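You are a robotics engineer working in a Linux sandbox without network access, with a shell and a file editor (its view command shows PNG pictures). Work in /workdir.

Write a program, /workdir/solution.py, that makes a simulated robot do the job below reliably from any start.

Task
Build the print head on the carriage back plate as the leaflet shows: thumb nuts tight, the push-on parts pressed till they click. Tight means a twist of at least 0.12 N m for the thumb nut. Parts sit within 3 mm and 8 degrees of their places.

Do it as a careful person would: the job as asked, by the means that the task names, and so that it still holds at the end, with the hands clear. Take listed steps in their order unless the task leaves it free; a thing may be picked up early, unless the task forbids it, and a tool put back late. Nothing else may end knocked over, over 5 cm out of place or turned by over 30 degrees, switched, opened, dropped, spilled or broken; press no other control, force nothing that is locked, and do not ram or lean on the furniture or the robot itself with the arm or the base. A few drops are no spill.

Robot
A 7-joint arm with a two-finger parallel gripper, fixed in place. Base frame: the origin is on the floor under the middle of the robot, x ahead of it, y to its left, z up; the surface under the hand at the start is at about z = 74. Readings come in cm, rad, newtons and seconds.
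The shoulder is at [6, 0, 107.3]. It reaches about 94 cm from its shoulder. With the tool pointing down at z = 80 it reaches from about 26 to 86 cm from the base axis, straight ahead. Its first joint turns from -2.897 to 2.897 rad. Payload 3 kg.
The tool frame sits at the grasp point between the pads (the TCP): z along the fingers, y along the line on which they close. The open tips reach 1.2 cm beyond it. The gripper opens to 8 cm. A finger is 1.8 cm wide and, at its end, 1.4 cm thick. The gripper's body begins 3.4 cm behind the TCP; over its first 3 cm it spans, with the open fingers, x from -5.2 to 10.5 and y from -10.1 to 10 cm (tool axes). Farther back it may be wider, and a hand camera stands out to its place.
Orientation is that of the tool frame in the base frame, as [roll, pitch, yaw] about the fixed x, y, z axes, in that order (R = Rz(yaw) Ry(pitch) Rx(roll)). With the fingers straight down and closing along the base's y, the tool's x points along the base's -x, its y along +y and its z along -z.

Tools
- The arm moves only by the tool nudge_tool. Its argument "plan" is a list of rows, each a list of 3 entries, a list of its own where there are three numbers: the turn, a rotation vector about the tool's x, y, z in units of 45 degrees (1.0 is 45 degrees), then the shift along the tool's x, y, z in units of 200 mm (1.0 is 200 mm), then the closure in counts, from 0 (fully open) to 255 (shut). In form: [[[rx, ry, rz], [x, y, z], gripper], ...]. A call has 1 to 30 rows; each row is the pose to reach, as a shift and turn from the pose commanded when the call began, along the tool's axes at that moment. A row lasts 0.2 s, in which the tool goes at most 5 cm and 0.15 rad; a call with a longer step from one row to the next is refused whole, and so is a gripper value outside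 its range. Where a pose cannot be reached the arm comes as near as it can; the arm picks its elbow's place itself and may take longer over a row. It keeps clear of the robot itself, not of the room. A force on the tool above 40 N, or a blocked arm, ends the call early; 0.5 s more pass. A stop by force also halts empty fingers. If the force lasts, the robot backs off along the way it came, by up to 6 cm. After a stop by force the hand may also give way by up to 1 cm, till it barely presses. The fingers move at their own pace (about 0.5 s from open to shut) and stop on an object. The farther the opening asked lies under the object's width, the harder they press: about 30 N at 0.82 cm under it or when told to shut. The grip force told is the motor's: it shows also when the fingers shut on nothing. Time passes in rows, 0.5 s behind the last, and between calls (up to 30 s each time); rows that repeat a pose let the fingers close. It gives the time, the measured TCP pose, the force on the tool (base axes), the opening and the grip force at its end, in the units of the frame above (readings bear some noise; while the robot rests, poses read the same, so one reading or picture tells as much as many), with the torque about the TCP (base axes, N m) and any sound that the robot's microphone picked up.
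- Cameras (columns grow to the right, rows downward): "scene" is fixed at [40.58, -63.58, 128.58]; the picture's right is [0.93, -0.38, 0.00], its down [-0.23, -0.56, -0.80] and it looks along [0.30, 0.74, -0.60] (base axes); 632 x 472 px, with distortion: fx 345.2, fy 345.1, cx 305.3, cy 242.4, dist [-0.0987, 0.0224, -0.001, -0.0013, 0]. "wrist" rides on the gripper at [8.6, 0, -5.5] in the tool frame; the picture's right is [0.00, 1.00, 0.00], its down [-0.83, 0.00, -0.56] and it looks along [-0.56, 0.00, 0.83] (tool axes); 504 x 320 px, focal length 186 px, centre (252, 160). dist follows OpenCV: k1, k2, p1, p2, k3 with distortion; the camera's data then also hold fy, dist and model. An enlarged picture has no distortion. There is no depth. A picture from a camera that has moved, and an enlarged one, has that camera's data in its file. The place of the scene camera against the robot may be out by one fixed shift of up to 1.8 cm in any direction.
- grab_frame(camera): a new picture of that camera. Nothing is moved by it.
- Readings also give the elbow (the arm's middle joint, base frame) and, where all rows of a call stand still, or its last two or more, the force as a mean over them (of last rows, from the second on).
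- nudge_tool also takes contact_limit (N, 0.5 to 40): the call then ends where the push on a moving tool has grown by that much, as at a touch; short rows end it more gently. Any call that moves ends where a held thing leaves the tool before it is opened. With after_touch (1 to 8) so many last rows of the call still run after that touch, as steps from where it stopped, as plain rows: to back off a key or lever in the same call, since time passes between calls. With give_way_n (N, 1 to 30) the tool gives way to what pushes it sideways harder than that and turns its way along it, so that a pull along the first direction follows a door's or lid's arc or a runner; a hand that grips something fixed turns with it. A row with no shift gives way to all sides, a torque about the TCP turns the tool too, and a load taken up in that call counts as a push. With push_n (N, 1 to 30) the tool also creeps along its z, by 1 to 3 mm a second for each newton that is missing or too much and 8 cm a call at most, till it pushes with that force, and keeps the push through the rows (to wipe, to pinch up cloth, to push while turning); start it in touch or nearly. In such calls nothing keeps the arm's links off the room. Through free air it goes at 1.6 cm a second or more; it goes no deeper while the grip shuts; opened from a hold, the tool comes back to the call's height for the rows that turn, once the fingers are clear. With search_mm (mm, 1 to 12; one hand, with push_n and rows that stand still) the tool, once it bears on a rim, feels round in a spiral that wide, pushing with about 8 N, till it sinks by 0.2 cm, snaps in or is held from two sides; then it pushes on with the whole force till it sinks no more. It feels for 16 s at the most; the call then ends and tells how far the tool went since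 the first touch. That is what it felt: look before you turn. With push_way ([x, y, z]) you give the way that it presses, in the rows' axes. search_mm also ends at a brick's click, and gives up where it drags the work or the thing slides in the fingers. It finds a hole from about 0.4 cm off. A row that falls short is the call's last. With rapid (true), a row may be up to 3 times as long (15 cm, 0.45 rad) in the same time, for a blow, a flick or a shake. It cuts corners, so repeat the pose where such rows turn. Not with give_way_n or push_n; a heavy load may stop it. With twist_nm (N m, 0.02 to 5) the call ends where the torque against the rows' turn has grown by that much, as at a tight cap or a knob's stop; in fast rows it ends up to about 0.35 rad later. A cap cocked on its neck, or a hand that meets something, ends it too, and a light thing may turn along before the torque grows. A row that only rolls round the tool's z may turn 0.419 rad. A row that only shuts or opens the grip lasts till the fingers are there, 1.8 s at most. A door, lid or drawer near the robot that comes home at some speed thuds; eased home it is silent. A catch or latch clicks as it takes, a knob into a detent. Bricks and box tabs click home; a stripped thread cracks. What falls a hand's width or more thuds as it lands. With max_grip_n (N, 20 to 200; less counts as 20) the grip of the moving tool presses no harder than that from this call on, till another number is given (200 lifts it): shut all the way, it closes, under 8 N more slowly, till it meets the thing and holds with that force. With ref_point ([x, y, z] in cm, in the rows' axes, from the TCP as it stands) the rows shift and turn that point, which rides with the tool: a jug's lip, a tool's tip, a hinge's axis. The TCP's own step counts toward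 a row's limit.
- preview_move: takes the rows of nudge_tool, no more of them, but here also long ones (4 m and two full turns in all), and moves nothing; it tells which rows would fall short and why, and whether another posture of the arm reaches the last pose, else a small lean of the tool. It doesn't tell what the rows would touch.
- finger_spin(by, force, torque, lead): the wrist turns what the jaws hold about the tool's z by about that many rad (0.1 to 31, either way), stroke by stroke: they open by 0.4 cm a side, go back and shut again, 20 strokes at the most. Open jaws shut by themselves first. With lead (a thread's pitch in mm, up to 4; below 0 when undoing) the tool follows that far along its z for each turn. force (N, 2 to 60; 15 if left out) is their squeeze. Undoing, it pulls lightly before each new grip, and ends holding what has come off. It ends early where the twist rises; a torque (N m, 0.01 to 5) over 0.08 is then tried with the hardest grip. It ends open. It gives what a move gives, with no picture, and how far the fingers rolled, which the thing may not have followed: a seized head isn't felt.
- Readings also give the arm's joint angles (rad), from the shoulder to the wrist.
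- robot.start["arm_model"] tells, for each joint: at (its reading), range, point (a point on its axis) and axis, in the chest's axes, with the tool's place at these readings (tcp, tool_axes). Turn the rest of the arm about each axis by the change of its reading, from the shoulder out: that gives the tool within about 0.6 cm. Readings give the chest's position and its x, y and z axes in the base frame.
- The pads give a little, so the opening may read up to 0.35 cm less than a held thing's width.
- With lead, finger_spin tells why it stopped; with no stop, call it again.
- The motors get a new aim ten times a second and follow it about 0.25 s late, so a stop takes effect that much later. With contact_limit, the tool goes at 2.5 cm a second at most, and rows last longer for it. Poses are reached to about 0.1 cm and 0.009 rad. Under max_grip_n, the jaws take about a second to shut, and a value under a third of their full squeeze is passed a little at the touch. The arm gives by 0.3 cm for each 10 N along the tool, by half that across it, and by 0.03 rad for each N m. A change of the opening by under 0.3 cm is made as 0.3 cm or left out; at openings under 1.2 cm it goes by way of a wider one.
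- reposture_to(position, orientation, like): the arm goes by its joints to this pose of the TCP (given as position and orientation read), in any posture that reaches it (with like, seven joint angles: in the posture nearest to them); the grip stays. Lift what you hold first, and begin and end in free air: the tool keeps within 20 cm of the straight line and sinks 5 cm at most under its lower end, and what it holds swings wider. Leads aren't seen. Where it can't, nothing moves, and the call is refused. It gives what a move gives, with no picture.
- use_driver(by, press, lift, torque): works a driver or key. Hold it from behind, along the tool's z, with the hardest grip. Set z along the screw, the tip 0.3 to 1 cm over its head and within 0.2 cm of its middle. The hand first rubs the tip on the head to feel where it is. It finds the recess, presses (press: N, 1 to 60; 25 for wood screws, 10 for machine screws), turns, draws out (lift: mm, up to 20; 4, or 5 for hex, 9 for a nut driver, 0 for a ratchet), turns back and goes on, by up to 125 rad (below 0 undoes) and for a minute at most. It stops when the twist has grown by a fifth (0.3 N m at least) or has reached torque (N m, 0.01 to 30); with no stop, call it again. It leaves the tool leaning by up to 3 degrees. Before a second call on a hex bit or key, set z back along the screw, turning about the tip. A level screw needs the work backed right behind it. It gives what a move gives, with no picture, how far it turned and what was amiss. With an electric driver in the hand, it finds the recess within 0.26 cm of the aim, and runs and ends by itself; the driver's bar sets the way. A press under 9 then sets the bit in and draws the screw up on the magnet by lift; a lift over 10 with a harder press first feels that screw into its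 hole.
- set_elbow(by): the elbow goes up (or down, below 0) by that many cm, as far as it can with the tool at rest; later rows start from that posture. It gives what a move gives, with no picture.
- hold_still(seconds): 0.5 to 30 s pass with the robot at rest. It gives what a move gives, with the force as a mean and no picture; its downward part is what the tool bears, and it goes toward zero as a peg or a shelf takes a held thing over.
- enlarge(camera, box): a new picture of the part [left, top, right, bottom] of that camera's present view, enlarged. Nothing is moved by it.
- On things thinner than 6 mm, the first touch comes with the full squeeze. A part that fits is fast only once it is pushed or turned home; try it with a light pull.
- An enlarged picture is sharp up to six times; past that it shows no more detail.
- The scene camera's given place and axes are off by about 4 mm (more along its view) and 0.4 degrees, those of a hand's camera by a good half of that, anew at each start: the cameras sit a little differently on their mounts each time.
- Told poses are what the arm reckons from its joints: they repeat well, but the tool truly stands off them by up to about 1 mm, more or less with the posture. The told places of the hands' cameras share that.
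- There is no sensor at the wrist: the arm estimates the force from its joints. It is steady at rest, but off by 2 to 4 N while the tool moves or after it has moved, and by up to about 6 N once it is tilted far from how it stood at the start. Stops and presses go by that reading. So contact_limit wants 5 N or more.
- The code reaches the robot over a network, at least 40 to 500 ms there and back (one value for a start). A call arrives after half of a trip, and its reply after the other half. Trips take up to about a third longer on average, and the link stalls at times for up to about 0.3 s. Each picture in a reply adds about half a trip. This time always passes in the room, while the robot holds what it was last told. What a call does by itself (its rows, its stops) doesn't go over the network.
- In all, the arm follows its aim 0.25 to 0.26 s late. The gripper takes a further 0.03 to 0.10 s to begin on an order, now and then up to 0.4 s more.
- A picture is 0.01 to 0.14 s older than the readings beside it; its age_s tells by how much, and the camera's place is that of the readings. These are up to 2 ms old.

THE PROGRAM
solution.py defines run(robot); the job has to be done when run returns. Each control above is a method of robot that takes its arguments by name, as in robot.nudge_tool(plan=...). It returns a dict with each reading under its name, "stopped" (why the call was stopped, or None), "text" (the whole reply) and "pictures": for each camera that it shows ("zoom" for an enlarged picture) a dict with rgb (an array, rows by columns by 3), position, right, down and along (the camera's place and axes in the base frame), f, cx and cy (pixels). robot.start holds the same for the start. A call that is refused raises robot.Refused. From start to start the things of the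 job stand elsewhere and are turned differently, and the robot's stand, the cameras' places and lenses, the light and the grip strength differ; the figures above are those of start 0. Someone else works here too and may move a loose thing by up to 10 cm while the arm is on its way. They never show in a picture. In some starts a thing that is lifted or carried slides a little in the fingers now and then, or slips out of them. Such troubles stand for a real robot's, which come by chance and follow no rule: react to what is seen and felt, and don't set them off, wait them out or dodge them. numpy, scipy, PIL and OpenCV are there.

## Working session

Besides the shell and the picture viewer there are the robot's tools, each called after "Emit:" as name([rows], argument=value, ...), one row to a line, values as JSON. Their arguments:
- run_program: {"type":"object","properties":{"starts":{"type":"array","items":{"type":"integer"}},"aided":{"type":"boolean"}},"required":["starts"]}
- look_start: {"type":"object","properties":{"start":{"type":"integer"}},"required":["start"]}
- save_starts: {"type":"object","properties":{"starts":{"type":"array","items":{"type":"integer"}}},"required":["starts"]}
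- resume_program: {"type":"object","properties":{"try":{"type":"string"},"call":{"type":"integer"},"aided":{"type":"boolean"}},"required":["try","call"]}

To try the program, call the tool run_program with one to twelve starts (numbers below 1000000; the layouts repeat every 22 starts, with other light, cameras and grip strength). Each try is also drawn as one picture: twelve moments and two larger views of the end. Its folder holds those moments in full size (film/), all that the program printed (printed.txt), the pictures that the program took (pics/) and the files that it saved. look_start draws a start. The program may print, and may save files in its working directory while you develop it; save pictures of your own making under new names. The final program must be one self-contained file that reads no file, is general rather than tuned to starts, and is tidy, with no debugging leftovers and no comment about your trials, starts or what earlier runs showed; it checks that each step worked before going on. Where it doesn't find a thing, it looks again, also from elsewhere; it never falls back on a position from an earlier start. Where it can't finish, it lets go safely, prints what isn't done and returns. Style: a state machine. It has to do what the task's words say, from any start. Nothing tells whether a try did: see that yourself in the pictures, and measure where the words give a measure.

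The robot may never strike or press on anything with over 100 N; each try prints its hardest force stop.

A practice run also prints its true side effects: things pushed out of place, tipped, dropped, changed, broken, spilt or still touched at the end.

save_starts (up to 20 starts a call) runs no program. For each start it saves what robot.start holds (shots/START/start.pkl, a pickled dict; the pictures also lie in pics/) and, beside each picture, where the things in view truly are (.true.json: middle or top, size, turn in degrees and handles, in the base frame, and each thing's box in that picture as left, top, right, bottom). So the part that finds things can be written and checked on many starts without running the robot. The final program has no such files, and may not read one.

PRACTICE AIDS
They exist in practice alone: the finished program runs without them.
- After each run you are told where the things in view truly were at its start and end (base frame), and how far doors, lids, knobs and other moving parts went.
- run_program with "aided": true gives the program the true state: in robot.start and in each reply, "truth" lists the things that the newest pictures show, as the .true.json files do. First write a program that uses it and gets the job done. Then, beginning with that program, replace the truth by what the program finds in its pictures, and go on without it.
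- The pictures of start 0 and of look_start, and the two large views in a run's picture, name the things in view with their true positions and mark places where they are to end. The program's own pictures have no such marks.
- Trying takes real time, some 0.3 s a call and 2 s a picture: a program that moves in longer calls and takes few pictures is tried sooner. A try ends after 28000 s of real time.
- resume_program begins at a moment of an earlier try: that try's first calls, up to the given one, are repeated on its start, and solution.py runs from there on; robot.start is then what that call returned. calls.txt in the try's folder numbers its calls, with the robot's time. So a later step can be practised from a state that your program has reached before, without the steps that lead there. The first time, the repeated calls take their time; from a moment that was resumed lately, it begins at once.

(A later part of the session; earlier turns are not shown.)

```bash
cd /workdir; cat src/g_plan.py
```

```text
# ----------------------------------------------------------------------------------------------
# What stands on the bench, and where the hand has room
# ----------------------------------------------------------------------------------------------

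CELL = 0.2
CELLS = 640
TALLEST_PART = 4.6
WALL = 5.2
LEAFLET_SLOPE = 1.45
MARGINS = (0.0, 0.2, 0.4, 0.6, 1.0, 1.4)


class Bench:
    """The things on the bench, and a map of heights in which all that is neither wood nor a part is furniture."""

    def __init__(self, frame):
        self.holder, self.back = Thing(HOLDER, frame), Thing(BACK, frame)
        self.mounted = [self.back]
        self.loose = []
        self.failed = []  # poses of the tool at which a part could not be taken
        self.corner = frame[:2, 3] - CELL * CELLS / 2
        self.grid = np.dstack([self.corner + CELL * np.dstack(np.mgrid[:CELLS, :CELLS][::-1]), np.full((CELLS, CELLS), TABLE)])
        self.slant = np.full((CELLS, CELLS), np.inf)
        self.free = np.zeros((CELLS, CELLS), bool)
        self.furniture = np.zeros((CELLS, CELLS), np.float32)

    @property
    def things(self):
        return [self.holder, *self.mounted, *self.loose]

    @property
    def sure_things(self):
        return [thing for thing in self.things if thing.sure]

    def seat_of(self, step):
        return self.back.frame @ shift(*step.seat)

    def follow(self, thing, frame):
        """Shifts and turns the print head in its holder so that one of its parts lies under the frame."""
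        change = level_change(thing.frame, frame)
        for part in self.mounted:
            part.frame = change @ part.frame

    def add(self, thing):
        """Lists a loose part in place of any that were thought to be where it is, unless they were seen better."""
        rivals = [other for other in self.loose if other.overlaps(thing)]
        if thing.merit == math.inf or all(other.merit < thing.merit for other in rivals):
            self.loose = [other for other in self.loose if other not in rivals] + [thing]

    def has_room_for(self, thing):
        """Whether a part can be where it seems to be: not in the bench, the holder, a loose part or one of its kind."""
        x, y, _ = apply(inverse(self.holder.frame), thing.middle)
        in_holder = abs(x) < 8.8 and abs(y - 0.5) < 5.2 and not thing.perched
        others = [other for other in self.sure_things if other.kind is thing.kind or (other in self.loose and other.kind is not PLATE)]
        return thing.corners[:, 2].min() > TABLE - 0.4 and not in_holder and not any(other.overlaps(thing) for other in others)

    def may_hold(self, point):
        """Whether a part could lie with its middle at the point, which is neither in the air nor deep in furniture."""
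        row, column = self.cells(point)
        near = self.heights()[max(row - 10, 0) : row + 11, max(column - 10, 0) : column + 11]
        return near.min() < WALL + 5 * self.free[row, column] and point[2] - TABLE < near.max() + 3

    def cells(self, points):
        columns, rows = np.moveaxis(np.clip((points[..., :2] - self.corner) / CELL + 0.5, 0, CELLS - 1).astype(int), -1, 0)
        return rows, columns

    def record(self, picture):
        """Takes note of where the bench is free; of all pictures, the one from most nearly above counts."""
        explained = bare_wood(picture)
        for thing in self.things:
            explained |= grown(silhouette(picture, thing), 8)
        pixels = picture.project(self.grid)
        slant = np.linalg.norm(self.grid[..., :2] - picture.camera[:2, 3], axis=2)
        better = picture.inside(pixels) & (slant < self.slant + 0.5)
        self.slant[better] = slant[better]
        self.free[better] = sample(explained.astype(np.float32), pixels)[better] > 0.9
        for thing in self.things:
            self.free |= self._draw(np.zeros((CELLS, CELLS), np.float32), thing) > 0
        self._raise_furniture()

    def _raise_furniture(self):
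        """Furniture is taken to rise from its foot like a hill, and large pieces to start with a wall."""
        seen = np.isfinite(self.slant)
        labels, _ = ndimage.label(ndimage.binary_opening(self.free & seen, disc(2)))
        floor = np.isin(labels, np.nonzero(np.bincount(labels.ravel())[1:] * CELL**2 > 300)[0] + 1)
        blocked = ndimage.binary_opening(~floor & seen, disc(1)).astype(np.uint8)
        large = np.zeros_like(blocked)
        for contour in cv2.findContours(blocked, cv2.RETR_EXTERNAL, cv2.CHAIN_APPROX_SIMPLE)[0]:
            hull = cv2.convexHull(contour)
            if cv2.contourArea(contour) * CELL**2 > 25:
                cv2.fillPoly(large, [hull if cv2.contourArea(hull) * CELL**2 < 400 else contour], 1)
        large = large[tuple(ndimage.distance_transform_edt(~seen, return_distances=False, return_indices=True))] | large
        large = cv2.morphologyEx(large, cv2.MORPH_CLOSE, disc(1.6 / CELL))
        depth, leaflets = ndimage.distance_transform_edt(blocked | large) * CELL, self._leaflet_depth(large)
        others = np.maximum((depth > 0) * (0.8 + 1.5 * depth), large * WALL)
        self.furniture = np.where(leaflets > 0, LEAFLET_SLOPE * leaflets, others).clip(max=28).astype(np.float32)

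    def _leaflet_depth(self, large):
        """The leaflets stand well behind the holder and lean back: how far each of their cells is from their foot."""
        square = cv2.getRotationMatrix2D((CELLS / 2, CELLS / 2), math.degrees(yaw_of(self.holder.frame)), 1)
        behind = cv2.warpAffine(large, square, large.shape, flags=cv2.INTER_NEAREST) > 0
        behind[: CELLS // 2 + round(19 / CELL)] = False
        depth = (np.cumsum(behind, axis=0) * CELL).astype(np.float32)
        return cv2.warpAffine(depth, square, large.shape, flags=cv2.WARP_INVERSE_MAP) * large

    def _draw(self, heights, thing):
        for corners, _, _ in thing.kind.shape.solids:
            corners = apply(thing.frame, corners)
            hull = cv2.convexHull(np.round((corners[:, :2] - self.corner) / CELL * 16).astype(np.int32))
            left, top, width, height = cv2.boundingRect(np.clip(hull // 16, 0, CELLS - 1))
            window = heights[top : top + height + 1, left : left + width + 1]
            solid = np.zeros(window.shape, np.float32)
            cv2.fillConvexPoly(solid, hull - 16 * np.int32([left, top]), corners[:, 2].max() - TABLE, shift=4)
            np.maximum(window, solid, out=window)
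        return heights

    def heights(self, without=(), added=()):
        heights = self.furniture.copy()
        for thing in (*self.things, *added):
            if thing not in without:
                self._draw(heights, thing)
        return heights


class Room:
    """The room that the bench leaves, if some things are taken away and others are added."""

    def __init__(self, bench, without=(), added=()):
        self.bench = bench
        heights = bench.heights(without, added)
        self.layers = [TABLE + cv2.dilate(heights, disc(margin / CELL)) for margin in MARGINS]

    def around(self, points, below=0.0):
        """The widest margin that the points keep sideways; below zero, how deep they would strike something."""
        cells = self.bench.cells(points)
        depths = [(layer[cells] + below - points[:, 2]).max() for layer in self.layers]
        return max((margin for margin, depth in zip(MARGINS, depths) if depth <= 0), default=-depths[0])

    def for_hand(self, tool, opening):
        points, below = hand_points(round(opening, 1))
        return self.around(apply(tool, points), below)

    def sight(self, tool, point):
        """Whether the camera has a free view of the point."""
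        return self.around(np.linspace(point, apply(tool, (8.6, 0, -5.5)), 30)[3:]) >= 0.2

    def travel_height(self, start, end, opening, load=None):
        """The height of the tool at which it and the points that it carries pass over everything on the way."""
        points, below = hand_points(round(opening, 1))
        if load is not None:
            points, below = np.vstack([points, load]), np.concatenate([below, np.zeros(len(load))])
        least = TALLEST_PART if norm(end[:2, 3] - start[:2, 3]) > 3 else 0
        needs = []
        for tool in [start, *path(start, end, 1.2, 0.1)]:
            placed = apply(tool, points)
            ground = np.maximum(self.layers[4][self.bench.cells(placed)], TABLE + least)
            needs.append(tool[2, 3] + (ground + below - placed[:, 2]).max())
        return max(needs) + 0.8


# ----------------------------------------------------------------------------------------------
# Choosing how to take a part and where to bring it
# ----------------------------------------------------------------------------------------------

SPARE_OPENING = 0.9
HOVER = 4.0
DRAG = 7.0
DRAG_OPENING = 1.0
LEANS = np.radians((0, 8, -8, 16, -16, 22, -22, 28, -28, -36))
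SKEWS = np.radians((-50, -40, -30, -20, -10, 10, 20, 30, 40, 50))
LIFTS = (0.4, 0.7, 1.0)
RIGHTING_LEAN = math.radians(-50)
HEADINGS = np.arange(24) * FULL_TURN / 24


@dataclass
class Grasp:
    grip: Grip
    heading: float
    lean: float
    skew: float  # the angle by which the closing fingers turn the part
    tool: np.ndarray
    room: float = 0.0
    merit: float = 0.0

    @property
    def opening(self):
        return self.grip.width / math.cos(self.skew) + 2.8 * abs(math.tan(self.skew)) + SPARE_OPENING


def hand_over(point, heading, lean):
    """The pose of the tool above the point at which the fingertips are on its level."""
    return tool_pose(point + Z * (1.2 * math.cos(lean) + 0.9 * abs(math.sin(lean))), heading, lean)


def tips_on(thing, grip, lean):
    """Where the fingertips take a part that lies level."""
    tips = apply(thing.frame, grip.point)
    if thing.upright:
        return tips
    low, high = thing.corners[:, 2].min(), thing.corners[:, 2].max()
    middle = thing.kind.middle.copy()
    if lean == RIGHTING_LEAN:
        middle[2] = max(middle[2], thing.kind.top - 0.5)
    return np.append((tips if grip.axis[2] else apply(thing.frame, middle))[:2], max(low + 0.15, high - 1.7))


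def headings_for(thing, grip):
    """The headings of the hand at which the fingers close along the grip's axis, on a part that lies level."""
    if not thing.kind.period and abs(thing.frame[2, 2]) > 0.5:
        return HEADINGS
    axis = thing.frame[:3, :3] @ grip.axis if thing.kind.period else np.cross(thing.frame[:3, 2], Z)
    return [math.atan2(axis[1], axis[0]) + side * math.pi / 2 for side in SIDES] if abs(axis[2]) < 0.5 else []


def grasps(thing, room, leans, skews=(0,), lifts=(0,)):
    """All ways within reach to take the thing, the best first; lifts make the fingers take it higher up."""
    tilt, up = thing.tilt, thing.up
    level = Thing(thing.kind, inverse(tilt) @ thing.frame)
    top = apply(level.frame, thing.kind.painted)[:, 2].max()
    found = []
    for grip in thing.kind.grips:
        for heading, lean, skew, lift in product(headings_for(level, grip), leans, skews, lifts):
            tips = tips_on(level, grip, lean) + Z * lift
            grasp = Grasp(grip, heading + skew, lean, skew, tilt @ hand_over(tips, heading + skew, lean))
            if abs(skew) > grip.skew or grasp.opening > FULL_OPENING or (lift and tips[2] > top - 0.35):
                continue
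            if in_reach(grasp.tool) and in_reach(shift(*HOVER * up) @ grasp.tool):
                failures = sum(norm(twist_between(tool, grasp.tool) * (1, 1, 1, 3, 3, 3)) < 1 for tool in room.bench.failed)
                ways = (0, 1.5, HOVER) if up[2] < 0.99 else (0,)
                grasp.room = min(room.for_hand(shift(*way * up) @ grasp.tool, grasp.opening) for way in ways) if failures < 2 else -math.inf
                effort = 0.6 * math.acos(min(-grasp.tool[2, 2], 1)) + abs(skew) + 0.5 * lift + 0.06 * abs(wrist_roll(grasp.tool))
                grasp.merit = min(grasp.room, 1.0) + 0.3 * room.sight(grasp.tool, thing.middle) - effort - 0.5 * failures
                found.append(grasp)
    return sorted(found, key=lambda grasp: -grasp.merit)


def best_seating(kind, seat, hold, width, room):
    """(merit, turn of the part on its seat) for a part that has the pose hold in the tool's frame."""
    options = []
    for angle in np.arange(0, FULL_TURN - 0.01, kind.period or FULL_TURN / 24):
        tool = seat @ turn(Z, angle) @ inverse(hold)
        if in_reach(tool):
            margin = room.for_hand(tool, width + 0.5)
            view = room.sight(tool, seat[:3, 3] + Z)
            options.append((min(margin, 0.6) + 0.3 * view - 0.1 * abs(wrist_roll(tool)), angle))
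    return max(options, default=None)


@dataclass
class Plan:
    thing: Thing
    grasp: Grasp
    to_seat: bool  # if not, the part is set down where it can be taken better
    turn_up: bool = False
    drag: np.ndarray = None  # if given, the part is not gripped but dragged so far

    def __post_init__(self):
        self.hold = inverse(nudged(self.grasp.tool, np.append(np.zeros(5), -self.grasp.skew))) @ self.thing.frame


def mounting_plan(thing, seat, room):
    """A plan that takes an upright part straight to its seat."""
    for grasp in grasps(thing, room, LEANS[:1]) if thing.upright else ():
        plan = Plan(thing, grasp, to_seat=True)
        if grasp.grip.mounts and grasp.room >= 0.2 and best_seating(thing.kind, seat, plan.hold, grasp.grip.width, room):
            return plan
    return None


def righting_plan(thing, room):
    """A plan that takes a fallen part from its top end with a steep lean, so that the hand can turn it up."""
    for grasp in grasps(thing, room, [RIGHTING_LEAN]):
        if grasp.room >= 0.2 and (thing.frame[:3, 2] @ direction(grasp.heading) > 0.7 or thing.frame[2, 2] < -0.7):
            return Plan(thing, grasp, to_seat=False, turn_up=True)
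    return None


def shifting_plan(thing, room, least_room=0.2):
    """A plan that takes the part in whichever way there is."""
    for skews, lifts in (((0,), (0,)), ((0,), LIFTS), (SKEWS, (0,)), (SKEWS[4:6], LIFTS)):
        for grasp in grasps(thing, room, LEANS, skews, lifts):
            if grasp.room >= least_room:
                return Plan(thing, grasp, to_seat=False)
    return None


def useful_plan(thing, seat, room):
    return mounting_plan(thing, seat, room) if thing.upright else righting_plan(thing, room)


def clearing_plan(thing, bench):
    """A plan that takes away a loose neighbour which keeps the hand from the part."""
    others = sorted((other for other in bench.loose if other is not thing), key=lambda other: norm(other.middle - thing.middle))
    near = [other for other in others[:6] if norm(other.middle - thing.middle) < 17]
    if shifting_plan(thing, Room(bench, [thing, *near])):
        for group in (group for count in (1, 2, 3) for group in combinations(near, count)):
            if shifting_plan(thing, Room(bench, [thing, *group])):
                plan = best_of(shifting_plan(other, Room(bench, [other])) for other in group)
                if plan:
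                    return plan
    return None


def dragging_plan(thing, bench):
    """A plan that sets the fingertips behind the part and drags it to where it can be taken."""
    room, crowded = Room(bench, [thing]), Room(bench)
    outline = apply(thing.frame, thing.kind.shape.points) + 0.1 * Z
    plans = []
    for heading, side in product(HEADINGS, SIDES):
        way = side * direction(heading)
        if min(room.around(outline + distance * way) for distance in np.arange(1, DRAG + 1)) < 0.2:
            continue
        rear = thing.middle - way * ((thing.middle - thing.corners) @ way).max()
        for lean, gap in product(LEANS, (1.3, 1.8, 2.3)):
            tool = hand_over((*(rear - gap * way)[:2], TABLE + 0.4), heading, lean)
            poses = [shift(*distance * way) @ tool for distance in np.linspace(0, gap + DRAG, 5)]
            if all(map(in_reach, poses)) and crowded.for_hand(tool, DRAG_OPENING) >= 0.2:
                margin = min(room.for_hand(one, DRAG_OPENING) for one in poses)
                if margin >= 0.2:
                    grasp = Grasp(Grip(X, DRAG_OPENING - SPARE_OPENING, ()), heading, lean, 0, tool, margin)
                    grasp.merit = min(margin, 1.0) - 0.6 * abs(lean) - 0.3 * norm(thing.middle[:2] - tool[:2, 3])
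                    plans.append(Plan(thing, grasp, to_seat=False, drag=(gap - 0.9 + DRAG) * way))
                    break
    for plan in sorted(plans, key=lambda plan: -plan.grasp.merit):
        if shifting_plan(Thing(thing.kind, shift(*DRAG * unit(plan.drag)) @ thing.frame), room, 0.6):
            return plan
    return None


def best_of(plans):
    return max(filter(None, plans), key=lambda plan: plan.grasp.merit + plan.to_seat + plan.thing.share, default=None)


def plan_for(things, seat, bench):
    """The most direct plan that brings one of the parts nearer to the seat; with no seat, out into the open."""
    rooms = [(thing, Room(bench, [thing])) for thing in things]
    return (
        (seat is not None and best_of(useful_plan(thing, seat, room) for thing, room in rooms))
        or best_of(shifting_plan(thing, room) for thing, room in rooms)
        or best_of(clearing_plan(thing, bench) for thing in things)
        or best_of(dragging_plan(thing, bench) for thing in things if not thing.perched)
        or best_of(shifting_plan(thing, room, -0.3) for thing, room in rooms)
    )


def hemmed_in(bench, steps):
    """The loose parts that the hand would no longer get at when their turn comes."""
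    found = []
    for thing in bench.loose:
        last = max(index for index, step in enumerate(steps) if step.kind is thing.kind)
        built = [Thing(step.kind, bench.seat_of(step)) for step in steps[:last]]
        if not shifting_plan(thing, Room(bench, bench.loose, built), 0.4):
            found.append(thing)
    return found


def free_spots(bench, near):
    """Spots in easy reach with much room round them, the best first."""
    room = ndimage.distance_transform_edt((bench.heights() == 0) & np.isfinite(bench.slant))[::10, ::10].ravel() * CELL
    spots = bench.grid[::10, ::10].reshape(-1, 3)
    radii = np.linalg.norm(spots[:, :2] - SHOULDER[:2], axis=1)
    distances = sum(np.linalg.norm(spots - place, axis=1) for place in (near, bench.holder.middle))
    merits = np.minimum(room, 9) - 0.3 * np.maximum(np.abs(radii - 52) - 8, 0) - 0.04 * distances
    return spots[np.argsort(-merits)[:12]]


def gaps_below(tool, hold, plan):
    """How far the held part and the hand are above the bench."""
    points, below = hand_points(round(plan.grasp.opening, 1))
    part = apply(tool @ hold, plan.thing.kind.shape.corners)[:, 2].min()
    return np.array([part, (apply(tool, points)[:, 2] - below).min() - 0.1]) - TABLE


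def setting_down(plan, hold, seat, bench):
    """The tool's pose at which the held part rests on a free spot, from where it can be taken further."""
    kind, room = plan.thing.kind, Room(bench)

    def mishap(lean):
        part, hand = gaps_below(tool_pose(TABLE * Z, 0, lean), hold, plan)
        return plan.grasp.lean + math.pi / 2 - lean + 0.35 * max(part - hand, 0)

    lean = min(plan.grasp.lean + np.radians(np.arange(50, 91)), key=mishap) if plan.turn_up else plan.grasp.lean
    fallback = None
    for spot in free_spots(bench, plan.thing.middle):
        for heading in polar(spot)[1] + np.radians(sorted(range(-105, 196, 15), key=abs)):
            tool = tool_pose(spot, heading, lean)
            tool[2, 3] -= gaps_below(tool, hold, plan).min()
            clear = room.around(apply(shift(z=0.3) @ tool @ hold, kind.shape.points)) >= 1.0
            if clear and in_reach(tool) and room.for_hand(tool, plan.grasp.opening) >= 0.6:
                rest = settled(kind, tool @ hold)
                outward = direction(polar(spot)[1])
                if all(useful_plan(Thing(kind, shift(*way * outward) @ rest), seat, room) for way in (0, -2, 2)):
                    return tool
                fallback = tool if fallback is None else fallback
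    return fallback


def settled(kind, frame):
    """The pose in which the part comes to rest on the bench if it is let go."""
    level = inverse(Thing(kind, frame).tilt) @ frame
    return shift(z=TABLE - apply(level, kind.shape.corners)[:, 2].min()) @ level
```

```bash
cd /workdir; sed -n 1,330p src/h_job.py
```

```text
# ----------------------------------------------------------------------------------------------
# The job, as a state machine: each state is a method that returns the next state
# ----------------------------------------------------------------------------------------------

SURVEY_HEIGHT = 25.0
SURVEY_SPOTS = [(x, y) for row, y in enumerate((-20, -2, 16)) for x in (-23, 0, 23)[:: 1 - 2 * (row % 2)]]
OUTER_SPOTS = [(42, 12), (42, -10), (30, -34), (10, -34), (-10, -34), (-30, -34), (-42, -10), (-42, 12)]
LOOK_GAP = 2.3
OVER_PINS = 0.35
MOST_TRIES = 18
MOST_PUSHES = 3
DITHERS = ((0, 0), (0, 0), (0.1, 0), (-0.1, 0), (0, 0.08), (0, -0.08))  # added to the aim after each miss of the pins
SEAT_TOLERANCE = 0.17
CLICK_FORCES = (23, 30)

# How far a fit may stray from what is expected: the shift along x, y and z and the turn about them
IN_HOLDER = (0.12, 0.12, 0.03, 0.001, 0.001, 0.008)
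IN_FINGERS = (0.3, 0.08, 0.2, 0.005, 0.05, 0.01)
ON_SEAT = (0.03, 0.03, 0.3, 0.02, 0.02, 0.03)

PITCH = 0.08
THREAD = 0.48  # how far a nut has to be screwed down
STROKE_LIMIT = 2.55
STROKE_OPENING = 2.6
TIGHT = 0.22  # N m
NUT_GRIP = 30  # N; the pads then slip on the nut before its thread comes to harm


class Job:
    def __init__(self, robot):
        self.arm = Arm(robot)
        self.eye = Eye(robot, self.arm)
        self.steps = leaflet()
        self.bench = None
        self.step = None
        self.plan = None
        self.hold = None  # the pose of the held part in the tool's frame
        self.angle = 0.0  # by how much that part is to be turned on its seat
        self.goal = None  # the pose of the tool once that part is home
        self.misses = 0
        self.fast = False  # whether that part has clicked home or resists the twist
        self.left = 0.0  # how far the nut has still to go down
        self.hints = []  # doubtful sightings of parts
        self.sought = None  # a part that has left its place, as it was last
        self.searched = []  # where it has been looked for from close by
        self.places = None  # where a missing part is still to be looked for
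        self.tumbled = {CLAMP}  # the kinds of parts that may lie other than upright
        self.early = []  # parts to be moved into the open before the print head is in the way

    def run(self, state=None):
        state = state or self.find_jig
        while state is not None:
            try:
                state = state()
            except self.arm.robot.Refused as refusal:
                state = None if state in (self.let_go, self.finish) else self.give_up(f"a move was refused ({refusal})")
        self.report()

    # ---- moving and looking ----

    def travel(self, target, opening=None):
        """Rises, passes over everything and sinks to the target; tells whether it arrived."""
        arm = self.arm
        load = None if self.hold is None else apply(self.hold, self.plan.thing.kind.shape.points)
        height = Room(self.bench).travel_height(arm.aim, target, max(arm.opening, opening or 0), load)
        up, over = (shift(z=max(height - end[2, 3], 0)) @ end for end in (arm.aim, target))
        return (
            (up[2, 3] < arm.aim[2, 3] + 0.1 or arm.move(up))
            and arm.move(over, opening)
            and (over[2, 3] < target[2, 3] + 0.01 or arm.move(target))
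        )

    @property
    def holding(self):
        return self.arm.opening > 0.5

    def block(self, picture, thing, others=None):
        """Tells the picture what may hide the thing in it."""
        back = inverse(picture.camera)
        near = [other for other in others or self.bench.things if norm(other.middle - thing.middle) < other.kind.radius + thing.kind.radius + 4]
        picture.blockers = [(other.kind.shape, back @ other.frame) for other in near if other is not thing]
        picture.blockers.append((finger_shape(self.arm.opening), back @ picture.tool))
        if self.hold is not None and thing is not self.plan.thing:
            picture.blockers.append((self.plan.thing.kind.shape, back @ picture.tool @ self.hold))

    def picture_of(self, thing, margin, also=np.zeros((0, 3))):
        picture = self.eye.on(np.vstack([thing.corners, also]), margin)
        self.block(picture, thing)
        return picture

    def go_to_see(self, spot, heading, height, slant):
        """Goes to where the camera looks down on the spot; tells whether it got there."""
        room = Room(self.bench)
        for lean, way in product(np.radians((0, 7, 14, 21, 28)), (heading, polar(spot)[1])):
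            tool = tool_pose((0, 0, 0), way, lean)
            tool[:3, 3] = spot + height * (Z - math.tan(slant + lean) * direction(way)) - (tool @ self.eye.mount)[:3, 3]
            if in_reach(tool) and room.for_hand(tool, FULL_OPENING) > 1 and self.travel(tool, FULL_OPENING):
                return True
        return False

    def scan(self, spot, heading):
        """Looks at the bench round the spot and brings the list of loose parts up to date."""
        bench = self.bench
        if not self.go_to_see(np.append(spot[:2], TABLE), heading, SURVEY_HEIGHT, 0.27):
            return None
        picture = self.eye.enlarged((252, 88), 1.8)
        for thing in list(bench.loose):
            if picture.inside(picture.project(thing.corners), 4).all():
                self.block(picture, thing)
                fit = fit_pose([picture], thing.kind.shape, thing.frame, LYING, (4, 3, 2, 2))
                if fit.share < 0.45 and fit.counts[0] > 30:
                    note("gone", thing.kind.name, thing.middle, fit.share)
                    bench.loose.remove(thing)
                    self.tumbled.add(thing.kind)
        picture.blockers = []
        found, hints = detect(picture, bench.sure_things, self.tumbled)
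        note("scan", spot, [(t.kind.name, t.middle.round(1).tolist(), round(t.share, 2)) for t in found], [(t.kind.name, t.middle[:2].round().tolist(), round(t.share, 2)) for t in hints if t.share > 0.5], pictures=[(picture, found)])
        for thing in filter(bench.has_room_for, found):
            bench.add(thing)
        self.hints += hints
        bench.record(picture)
        return picture

    def examine(self, place, sought):
        """Looks at the place from close by and from three sides; gives the sought part if it lies there in any way."""
        kind = sought.kind
        pictures = []
        for angle in (-1.1, 0.3, 1.7):
            if self.go_to_see(place, polar(place)[1] + angle, 13 + 0.5 * kind.radius, 0.5):
                pictures.append(self.eye.on([place], max(1.3 * kind.radius, 4.5)))
                self.block(pictures[-1], Thing(kind, pose(place)), self.bench.sure_things)
        if len(pictures) < 2:
            return None
        masks = [traces(picture, kind, self.bench.sure_things) for picture in pictures]
        thing = fit_anyhow(pictures, kind, centre_of(pictures, masks, place, kind.radius), sought.frame)
        paint = max(painted(picture, kind.paint)[silhouette(picture, thing, kind.paint)].mean() for picture in pictures)
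        note("examine", kind.name, place, thing.share, paint, thing.middle, thing.frame[2, :3], thing.corners[:, 2].min(), pictures=[(picture, [thing]) for picture in pictures])
        return thing if thing.share > 0.63 and paint > 0.25 and self.bench.has_room_for(thing) else None

    def find_base(self, picture, kind):
        """Finds a mounted part in the picture, and moves the print head along with it."""
        base = next(thing for thing in self.bench.mounted if thing.kind is kind)
        self.block(picture, base)
        fit = search(picture, kind.shape, [base.frame], 0.24, 0.04, IN_HOLDER)
        note("base", kind.name, fit.share, fit.counts, twist_between(base.frame, fit.frame), pictures=[(picture, [Thing(kind, fit.frame)])])
        if fit.share > 0.55 and fit.counts[0] >= 25:
            self.bench.follow(base, fit.frame)

    def look_at_held(self, points=np.zeros((0, 3))):
        """Finds how the part sits in the fingers; gives the picture, which also shows the points, if that worked."""
        thing = self.plan.thing
        thing.frame = self.arm.tool @ self.hold
        back = inverse(self.eye.mount)
        for margin, reach, angles in ((0.5, 0.4, (0,)), (1.2, 1.0, np.arange(-0.7, 0.75, 0.1))):
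            picture = self.picture_of(thing, margin, points)
            offsets = lattice(0.06, (reach, 0, reach))
            starts = []
            for hold in (turn(Y, angle) @ self.hold for angle in angles):
                scores = picture.match(thing.kind.shape, back @ hold, offsets @ back[:3, :3].T, 0.05)
                scores -= 0.05 * np.linalg.norm(offsets, axis=1)
                starts.append((scores.max(), shift(*offsets[scores.argmax()]) @ hold))
            start = max(starts, key=lambda start: start[0])[1]
            fit = fit_edges([(picture, thing.kind.shape)], lambda state: [back @ nudged(start, state)], IN_FINGERS, reaches=(8, 6, 4, 3, 2, 2))
            hold = nudged(start, fit.state)
            note("held", fit.share, twist_between(self.hold, hold), fit.spread[[0, 2, 4]], pictures=[(picture, [Thing(thing.kind, picture.tool @ hold)])])
            if fit.share > 0.55:
                self.hold = hold
                return picture
        return None

    # ---- states: getting to know the bench ----

    def find_jig(self):
        """Calibrates the camera, and looks for the back plate from where the hand is and then all round."""
        arm, eye = self.arm, self.eye
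        arm.grip(FULL_OPENING)
        calibrated = eye.calibrate()
        start = polar(arm.tool[:3, 3])[1]
        azimuths = sorted(np.arange(-1.8, 2.5, 0.6), key=lambda azimuth: abs(azimuth - start - 0.1))
        for azimuth in (None, *azimuths):
            if azimuth is not None:
                arm.move(tool_pose(from_polar(48, azimuth, TABLE + 26), azimuth))
                calibrated = calibrated or eye.calibrate()
            for guess in jig_guesses(eye.wide()) if calibrated else ():
                picture = eye.on(apply(guess, JIG_SHAPE.corners), 2)
                halves = [[guess @ turn(Z, half + angle) @ shift(y=-0.5) for angle in (-0.05, 0, 0.05)] for half in (0, math.pi)]
                fits = [search(picture, JIG_SHAPE, frames, 1.5, 0.25, (1, 1, 0.3, 0.002, 0.002, 0.2)) for frames in halves]
                fit = max(fits, key=lambda fit: fit.share)
                note("jig guess", [fit.share for fit in fits], fit.frame[:3, 3], yaw_of(fit.frame))
                if fit.share > 0.6:
                    self.bench = Bench(fit.frame)
                    return self.measure_jig
        return self.give_up("the back plate was not found")

    def measure_jig(self):
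        """Finds the studs exactly, from close by and from three sides."""
        holder = self.bench.holder
        pictures = []
        for angle in (-1.3, 0.2, 1.7):
            if self.travel(tool_pose(holder.frame[:3, 3] + Z * 11, polar(holder.middle)[1] + angle)):
                pictures.append(self.eye.on(apply(holder.frame, JIG_SHAPE.corners), 0.4))
        fit = self.eye.refine(pictures, JIG_SHAPE, holder.frame)
        note("jig", fit.frame[:3, 3], yaw_of(fit.frame), fit.shares, fit.state[:6], fit.state[6:], self.eye.mount[:3, 3], self.arm.reply["grasp_force"])
        if fit.share <= 0.6:
            return self.give_up("the back plate could not be made out")
        self.bench = Bench(pose(fit.frame[:3, 3], Z * yaw_of(fit.frame)))
        return self.survey

    def survey(self):
        bench = self.bench
        frame = bench.holder.frame
        pictures = [self.scan(apply(frame, (*spot, 0)), yaw_of(frame) + math.pi / 2) for spot in SURVEY_SPOTS]
        for picture in filter(None, pictures):
            bench.record(picture)
        return self.follow_hints

    def missing(self, kind):
        return sum(step.kind is kind and step.thing is None for step in self.steps) > sum(thing.kind is kind for thing in self.bench.loose)

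    def follow_hints(self):
        """Looks straight at the doubtful parts, and at what might be a part that is still missing."""
        for hint in self.bench.loose + sorted(self.hints, key=lambda hint: -hint.share)[:40]:
            if (hint in self.bench.loose and not hint.sure) or (hint.merit == 0 and hint.share > 0.4 and self.missing(hint.kind)):
                self.scan(hint.middle, polar(hint.middle)[1] + 0.3)
        self.early = hemmed_in(self.bench, self.steps)
        note("survey", len(self.bench.loose), "missing", [k.name for k in KINDS if self.missing(k)], "early", [t.kind.name for t in self.early])
        return self.choose

    def look_again(self):
        """Looks for the part that is missing, first where it is likeliest to be."""
        kind, frame = self.step.kind, self.bench.holder.frame
        self.tumbled.add(kind)
        if self.places is None:
            hints = sorted((hint for hint in self.hints if hint.kind is kind), key=lambda hint: -hint.share)
            spots = [apply(frame, (*spot, 0)) for spot in sorted(SURVEY_SPOTS + OUTER_SPOTS, key=norm)]
            self.places = spots[:1] + [hint.middle for hint in hints[:2]] + spots[1:]
        if not self.places:
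            return self.give_up(f"no {kind.name} was found")
        self.sought = Thing(kind, shift(*self.places.pop(0) - frame[:3, 3]) @ frame)
        return self.look_round

    def look_round(self):
        """Looks for the sought part round where it was last: on the bench, and then on top of other things."""
        bench, kind, middle = self.bench, self.sought.kind, self.sought.middle
        known, azimuth = bench.sure_things, polar(middle)[1]
        pictures = []
        for offset, angle in ((0, 0.3), (-5, -0.8), (5, 1.4)):
            pictures.append(self.scan(middle + offset * direction(azimuth), azimuth + angle))
            if any(thing.kind is kind and thing not in known for thing in bench.sure_things):
                return self.choose
        places = likely_places(list(filter(None, pictures)), kind, bench.sure_things, middle)
        note("likely", kind.name, [place.round(1).tolist() for place in places[:5]])
        fresh = [place for place in places if bench.may_hold(place) and all(norm(place - old) > 1 for old in self.searched)]
        for place in fresh[:3]:
            thing = self.examine(place, self.sought)
            if thing:
                bench.add(thing)
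                self.early.insert(0, thing)
                break
            self.searched.append(place)
        return self.choose

    def seek(self, thing):
        """Strikes a part off the list, to be looked for anew."""
        self.bench.loose = [other for other in self.bench.loose if other is not thing]
        self.tumbled.add(thing.kind)
        self.sought, self.searched = thing, []
        return self.look_round

    # ---- states: taking a part ----

    def choose(self):
        """Picks the next step of the leaflet, a part for it and the way to take that part."""
        bench = self.bench
        checkpoint(self)
        self.step = step = next((step for step in self.steps if step.thing is None), None)
        if step is None:
            return self.finish
        self.early = [thing for thing in self.early if thing in bench.loose]
        things = [thing for thing in bench.loose if thing.kind is step.kind]
        if not things and not self.early:
            return self.look_again
        step.tries += 1
        if step.tries > MOST_TRIES:
            return self.give_up(f"the {step.kind.name} could not be fitted")
        self.places = None
        self.plan = plan_for(self.early[:1], None, bench) if self.early else plan_for(things, bench.seat_of(step), bench)
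        if self.plan:
            return self.approach
        if self.early:
            self.early.pop(0)
            return self.choose
        return self.seek(things[0])

    def approach(self):
        """Hovers over the part and finds it exactly."""
        plan, thing, kind = self.plan, self.plan.thing, self.plan.thing.kind
        note("approach", thing.kind.name, thing.middle, "seat" if plan.to_seat else "right" if plan.turn_up else "shift" if plan.drag is None else "drag", thing.frame[2, :3], plan.grasp.heading, plan.grasp.lean, plan.grasp.skew, plan.grasp.room)
        if not self.travel(shift(*HOVER * thing.up) @ plan.grasp.tool, plan.grasp.opening):
            return self.back_off
        picture = self.picture_of(thing, max(5.5 - kind.radius, 1.5))
        angles = (0, -0.08, 0.08) if kind.period or not thing.upright else (0,)
        frames = [nudged(thing.frame, np.array([0, 0, 0, 0, 0, angle])) for angle in angles]
        fit = search(picture, kind.shape, frames, 0.8, 0.08, (0.5, 0.5, 0.04, 0.005, 0.005, 0.2))
        note("close look", fit.share, twist_between(thing.frame, fit.frame), pictures=[(picture, [Thing(thing.kind, fit.frame)])])
        if (fit.share < 0.75 or kind in self.tumbled) and not thing.perched:
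            other = identify(picture, kind, picture.project(apply(fit.frame, kind.patch)), kind.rests)
            if other.share > 0.6 and other.evidence > 1.2 * fit.evidence + 5:
                note("lies otherwise", other.share, other.evidence, fit.evidence, twist_between(fit.frame, other.frame), pictures=[(picture, [Thing(kind, other.frame)])])
                thing.frame = other.frame
                return self.choose
        if fit.share < 0.58:
            return self.seek(thing)
        tool = level_change(thing.frame, fit.frame) @ plan.grasp.tool
        thing.frame = fit.frame
        self.plan = replace(plan, grasp=replace(plan.grasp, tool=tool))
        if not self.arm.move(shift(*(HOVER - 1) * thing.up) @ tool) or self.arm.descend(np.linspace(0, HOVER - 1, 7)[1:], 12, up=thing.up):
            return self.back_off
        return self.take if plan.drag is None else self.drag

    def drag(self):
        arm, plan = self.arm, self.plan
        arm.follow([shift(*done * plan.drag) @ arm.aim for done in np.linspace(0, 1, 17)[1:]], contact_limit=14)
        note("dragged", twist_between(plan.grasp.tool, arm.tool), extra(arm.reply))
        arm.move(shift(*-0.8 * unit(plan.drag)) @ arm.aim)
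        arm.rise(HOVER)
        plan.thing.frame = shift(*DRAG * unit(plan.drag)) @ plan.thing.frame
        return self.seek(plan.thing)
```

```bash
cd /workdir; sed -n 331,614p src/h_job.py
```

```text
    def take(self):
        arm, plan = self.arm, self.plan
        arm.grip(0)
        note("gripped", arm.opening, arm.reply["grasp_force"], twist_between(plan.grasp.tool, arm.tool))
        if not -0.5 < arm.opening - plan.grasp.grip.width < 0.25 + 2 * abs(plan.grasp.skew):
            arm.grip(plan.grasp.opening)
            return self.back_off
        self.hold = inverse(arm.tool) @ plan.grasp.tool @ plan.hold
        self.hold[1, 3] = plan.hold[1, 3]
        self.bench.loose.remove(plan.thing)
        self.early = [thing for thing in self.early if thing is not plan.thing]
        self.misses, self.fast = 0, False
        return self.carry if plan.to_seat else self.set_down

    def back_off(self):
        """The empty hand met something or missed its part: it rises, and the part is looked for anew."""
        thing = self.plan.thing
        note("back off", self.arm.opening, twist_between(self.plan.grasp.tool, self.arm.tool), extra(self.arm.reply))
        self.bench.failed.append(self.plan.grasp.tool)
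        self.arm.move(shift(*HOVER * thing.up) @ self.arm.aim)
        return self.seek(thing)

    def lost(self):
        """The part has left the fingers, perhaps onto its pins."""
        frame = self.arm.tool @ self.hold
        note("LOST", self.plan.thing.kind.name, frame[:3, 3], "rel", apply(inverse(self.bench.holder.frame), frame[:3, 3]), "from", self.plan.grasp.tool[:3, 3], extra(self.arm.reply))
        if self.plan.to_seat and norm((frame - self.bench.seat_of(self.step))[:2, 3]) < 0.7:
            self.goal = self.tool_on_seat()
            return self.release
        self.hold = None
        return self.seek(Thing(self.plan.thing.kind, frame))

    def set_down(self):
        """Puts the held part on a free spot, from where it can be taken in a better way."""
        arm, plan, kind = self.arm, self.plan, self.plan.thing.kind
        seat = self.bench.seat_of(next(step for step in self.steps if step.kind is kind))
        tool = setting_down(plan, self.hold, seat, self.bench)
        if tool is None:
            return self.give_up(f"there is no room for the {kind.name}")
        arrived = self.travel(shift(z=1.8) @ tool)
        if not self.holding:
            return self.lost
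        if not arrived:
            return self.give_up("the arm was blocked")
        if self.look_at_held() is None:
            self.tumbled.add(kind)
        gap = gaps_below(arm.aim, self.hold, plan).min()
        touched = arm.descend([*np.linspace(0, gap - 0.3, 5)[1:], *(gap + np.arange(-0.2, 0.25, 0.1))], 6)
        note("set down", tool[:3, 3], touched, gap, arm.tool[2, 3] - tool[2, 3], arm.reply["ft_force"], (arm.tool @ self.hold)[2, :3])
        arm.grip(plan.grasp.opening)
        self.bench.add(Thing(kind, settled(kind, arm.tool @ self.hold)))
        self.hold = None
        arm.rise(HOVER)
        return self.choose

    # ---- states: fitting a part ----

    def tool_on_seat(self):
        return self.bench.seat_of(self.step) @ turn(Z, self.angle) @ inverse(self.hold)

    @property
    def height(self):
        """How far the held part is above its seat."""
        return self.arm.tool[2, 3] - self.goal[2, 3]

    def carry(self):
        step = self.step
        seating = best_seating(step.kind, self.bench.seat_of(step), self.hold, self.plan.grasp.grip.width, Room(self.bench))
        if seating is None:
            return self.set_down
        self.angle = seating[1]
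        arrived = self.travel(shift(z=step.entry + LOOK_GAP) @ self.tool_on_seat())
        if not self.holding:
            return self.lost
        return self.align if arrived else self.set_down

    def align(self):
        """Finds the held part and the pins in one picture, and brings the one just over the other."""
        arm, step = self.arm, self.step
        pins = [(*pin, step.seat[2] + step.entry - depth) for pin in step.pins for depth in (0, 1)]
        picture = self.look_at_held(apply(self.bench.back.frame, pins))
        if picture is None or self.hold[2, 2] > -0.985 or self.hold[2, 3] > self.plan.hold[2, 3] + 0.4:
            return self.set_down
        self.find_base(picture, step.base)
        self.goal = self.tool_on_seat() @ shift(*DITHERS[self.misses])
        if Room(self.bench).for_hand(self.goal, self.plan.grasp.grip.width) < -0.2:
            note("no room", Room(self.bench).for_hand(self.goal, self.plan.grasp.grip.width))
            return self.set_down
        arm.move(shift(z=step.entry + OVER_PINS) @ self.goal)
        note("over", twist_between(shift(z=step.entry + OVER_PINS) @ self.goal, arm.tool))
        return self.insert if self.holding else self.lost

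    def lower(self, aside=(0, 0)):
        """Goes down to the seat or till something bears, slowly at the pins' tips and at the end."""
        heights = np.arange(self.height - 0.1, -0.3, -0.1)
        slow = (heights > self.step.entry - 0.5) | (heights < 0.3) | (np.arange(len(heights)) % 4 == 0)
        if len(heights):
            self.arm.descend(self.height - heights[slow], 10, aside)
        self.fast |= self.arm.clicked
        note("lower", self.height, "of", self.step.entry, twist_between(self.goal, self.arm.tool), self.arm.reply["ft_force"], extra(self.arm.reply))

    def insert(self):
        """Lowers the part onto its pins."""
        arm, step = self.arm, self.step
        self.lower(0.6 * (self.goal - arm.tool)[:2, 3])
        if self.holding and self.height > step.entry - 0.25:
            self.fast = arm.press(12, rows=3)
            note("nudge", self.height, twist_between(self.goal, arm.tool), arm.reply["ft_force"], extra(arm.reply))
            if self.holding and self.height > step.entry - 0.25:
                return self.lift_off
            self.lower()
        if not self.holding:
            return self.lost
        return self.start_nut if step.kind is NUT else self.press if step.clicks else self.release

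    def lift_off(self):
        """The part bears on the tips of its pins: it is lifted for a new look, and in the end taken anew."""
        self.misses += 1
        self.arm.rise(self.step.entry + LOOK_GAP - self.height)
        if not self.holding:
            return self.lost
        return self.align if self.misses < len(DITHERS) else self.set_down

    def press(self):
        """Presses the held part harder and harder till it clicks."""
        arm = self.arm
        for force in CLICK_FORCES:
            if not self.fast:
                self.fast = arm.press(force)
                note("press", force, self.height, twist_between(self.goal, arm.tool), arm.reply["ft_force"], extra(arm.reply))
        return self.release

    def release(self):
        self.arm.grip(self.plan.grasp.grip.width + 0.5)
        self.hold, self.misses = None, 0
        self.arm.rise(max(self.step.entry + 2.5 - self.height, 0))
        return self.verify

    def push(self):
        """Presses on the top of the part with the fingertips."""
        arm, step = self.arm, self.step
        top = apply(self.bench.seat_of(step), (0, 0, step.kind.top))
        tool = tool_pose(top + Z * 1.2, polar(top)[1] + ROLL_MIDDLE + wrist_roll(self.goal))
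        arm.move(shift(z=step.entry + 0.5) @ tool, step.push_opening)
        arm.descend(np.linspace(0, step.entry + 0.7, 16)[1:], 8)
        self.fast |= arm.clicked
        note("push touch", twist_between(tool, arm.tool), extra(arm.reply))
        for force in CLICK_FORCES if step.clicks else (14,):
            if not self.fast:
                self.fast = arm.press(force)
                note("push", force, twist_between(tool, arm.tool), arm.reply["ft_force"], extra(arm.reply))
        arm.move(shift(z=step.entry + 2.5) @ tool)
        arm.grip(self.plan.grasp.opening)
        return self.verify

    def free_rolls(self):
        """The rolls of the wrist at which the open fingers round the nut keep clear of the plate's pins."""
        seat = self.bench.seat_of(self.step)
        x, y, _ = self.step.seat
        pin = min(CLAMP_PINS + DUCT_PINS, key=lambda pin: math.dist(pin, (x, y)))
        to_pin = yaw_of(seat) + math.atan2(pin[1] - y, pin[0] - x) - polar(seat[:3, 3])[1] - ROLL_MIDDLE
        return [roll for roll in np.arange(-STROKE_LIMIT, STROKE_LIMIT + 0.01, 0.05) if abs(wrap(roll - to_pin, math.pi)) < 1.0]

    def start_nut(self):
        """Turns the nut onto its thread before it is let go."""
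        arm = self.arm
        axis = apply(arm.aim @ self.hold, (0, 0, 0))
        roll, rolls = wrist_roll(arm.aim), self.free_rolls()
        end = max([rolls[0]] + [other for other in rolls if other < roll - 1.5])
        turns = np.linspace(0, end - roll, math.ceil(abs(end - roll) / 0.14) + 1)[1:]
        arm.follow([pose(axis, Z * angle) @ shift(*-axis) @ arm.aim for angle in turns], max_grip_n=NUT_GRIP)
        self.left = THREAD - (roll - end) * PITCH / FULL_TURN
        self.hold, self.misses = None, 0
        note("started", self.left, arm.opening, arm.reply["ft_force"], extra(arm.reply))
        return self.screw

    def screw(self):
        """Turns the nut stroke by stroke till it resists twice running."""
        arm, seat = self.arm, self.bench.seat_of(self.step)
        middle = polar(seat[:3, 3])[1] + ROLL_MIDDLE
        last, *_, first = self.free_rolls()

        def at(roll, tips):
            return tool_pose(seat[:3, 3] + Z * (tips + 1.2), middle + roll)

        def sweep(start, end, tips):
            return [at(roll, tips) for roll in np.linspace(start, end, math.ceil(abs(end - start) / 0.41) + 1)[1:]]

        stops = 0
        while stops < 2 and self.left > -0.7 * THREAD and not SKIP_NUTS:
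            tips = NUT.grips[0].point[2] + max(self.left, 0)
            roll = wrist_roll(arm.aim)
            back = [arm.aim, *path(arm.aim, at(roll, 1.5)), *sweep(roll, first, 1.5)]
            arm.follow(back, [STROKE_OPENING] * len(back))
            stroke = [at(first, tips)] * 3 + sweep(first, last, tips)
            arm.follow(stroke, [STROKE_OPENING] * 2 + [0] * (len(stroke) - 2), twist_nm=0.32 if self.left > 0.05 else TIGHT, max_grip_n=NUT_GRIP)
            rolled = first - wrist_roll(arm.tool)
            self.left -= rolled * PITCH / FULL_TURN
            stops = stops + 1 if arm.stopped and (stops == 0 or rolled < 2) else int(arm.stopped)
            note("stroke", self.left, rolled, stops, arm.opening, arm.reply["ft_force"], arm.reply["wrist_torque"], extra(arm.reply))
            if abs(arm.opening - 1.9) > 0.3:
                break
        self.fast = stops >= 2 or SKIP_NUTS
        arm.grip(STROKE_OPENING)
        arm.rise(3.2)
        return self.verify

    def above_seat(self, thing):
        """How far the part is above its seat, or None if it is not seen on its pins."""
        step = self.step
        picture = self.picture_of(thing, 0.8, thing.corners + Z * min(step.entry, 2.7))
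        self.find_base(picture, step.base)
        self.block(picture, thing)
        frames = [shift(z=height) @ thing.frame for height in np.arange(-0.1, step.entry + 0.1, 0.1)]
        fit = search(picture, step.kind.shape, frames, 0.1, 0.05, ON_SEAT)
        note("CHECK", step.kind.name, fit.share, fit.counts, twist_between(thing.frame, fit.frame), pictures=[(picture, [Thing(step.kind, fit.frame)])])
        if step.kind is PLATE and fit.share > 0.55:
            self.bench.follow(thing, fit.frame)
        return fit.frame[2, 3] - thing.frame[2, 3] if fit.share > 0.55 else None

    def verify(self):
        """Looks whether the part is on its seat, and goes on with it if it is not or if it is not fast."""
        step, bench = self.step, self.bench
        thing = Thing(step.kind, bench.seat_of(step))
        bench.mounted.append(thing)
        height = self.above_seat(thing)
        if height is None and self.travel(tool_pose(thing.middle + Z * 8, polar(thing.middle)[1] - 0.5), FULL_OPENING):
            height = self.above_seat(thing)
        seated = height is not None and (height < SEAT_TOLERANCE or (SKIP_NUTS and step.kind is NUT))
        done = self.fast if step.clicks else seated and (self.fast or step.kind is not NUT)
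        self.misses += 1
        astray = height is None or (self.misses > MOST_PUSHES and not seated and step.kind is not NUT)
        if not done and (astray or self.misses <= MOST_PUSHES):
            bench.mounted.remove(thing)
            self.left, self.fast = height, False
            if astray:
                return self.seek(thing)
            return self.screw if step.kind is NUT else self.push
        step.thing, step.sure = thing, done
        following = self.steps[(self.steps.index(step) + 1) % len(self.steps)]
        return self.measure_head if following.kind in (PLATE, HOT_END) else self.choose

    def measure_head(self):
        """Finds how the print head lies in its holder, from above its middle."""
        kind = PLATE if self.step.kind is NUT else BACK
        frame = self.bench.back.frame
        if self.travel(tool_pose(apply(frame, (0, 2.5, 11)), yaw_of(frame) + math.pi / 2), FULL_OPENING):
            self.find_base(self.eye.on(apply(frame, [(*stud, z) for stud in STUDS for z in (2, 5)]), 1.5), kind)
        return self.choose

    # ---- states: the end ----

    def give_up(self, reason):
        print("Stopping:", reason)
        return self.let_go

    def let_go(self):
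        """Lowers whatever the hand holds till it rests on something, and opens."""
        arm = self.arm
        if self.hold is not None and self.holding:
            for _ in range(6):
                if arm.descend(np.arange(1, 11) * 0.4, 6):
                    break
        arm.grip(min(arm.opening + 0.6, FULL_OPENING))
        return self.finish

    def finish(self):
        self.arm.rise(max(TABLE + 20 - self.arm.tool[2, 3], 0))
        return None

    def report(self):
        absent = [step.kind.name for step in self.steps if step.thing is None]
        doubtful = [step.kind.name for step in self.steps if step.thing is not None and not step.sure]
        if absent:
            print("Not fitted:", ", ".join(absent))
        if doubtful:
            print("Fitted, but not found to be home and fast:", ", ".join(doubtful))
        if not absent and not doubtful:
            print("The print head is built.")


def run(robot):
    Job(robot).run()
```

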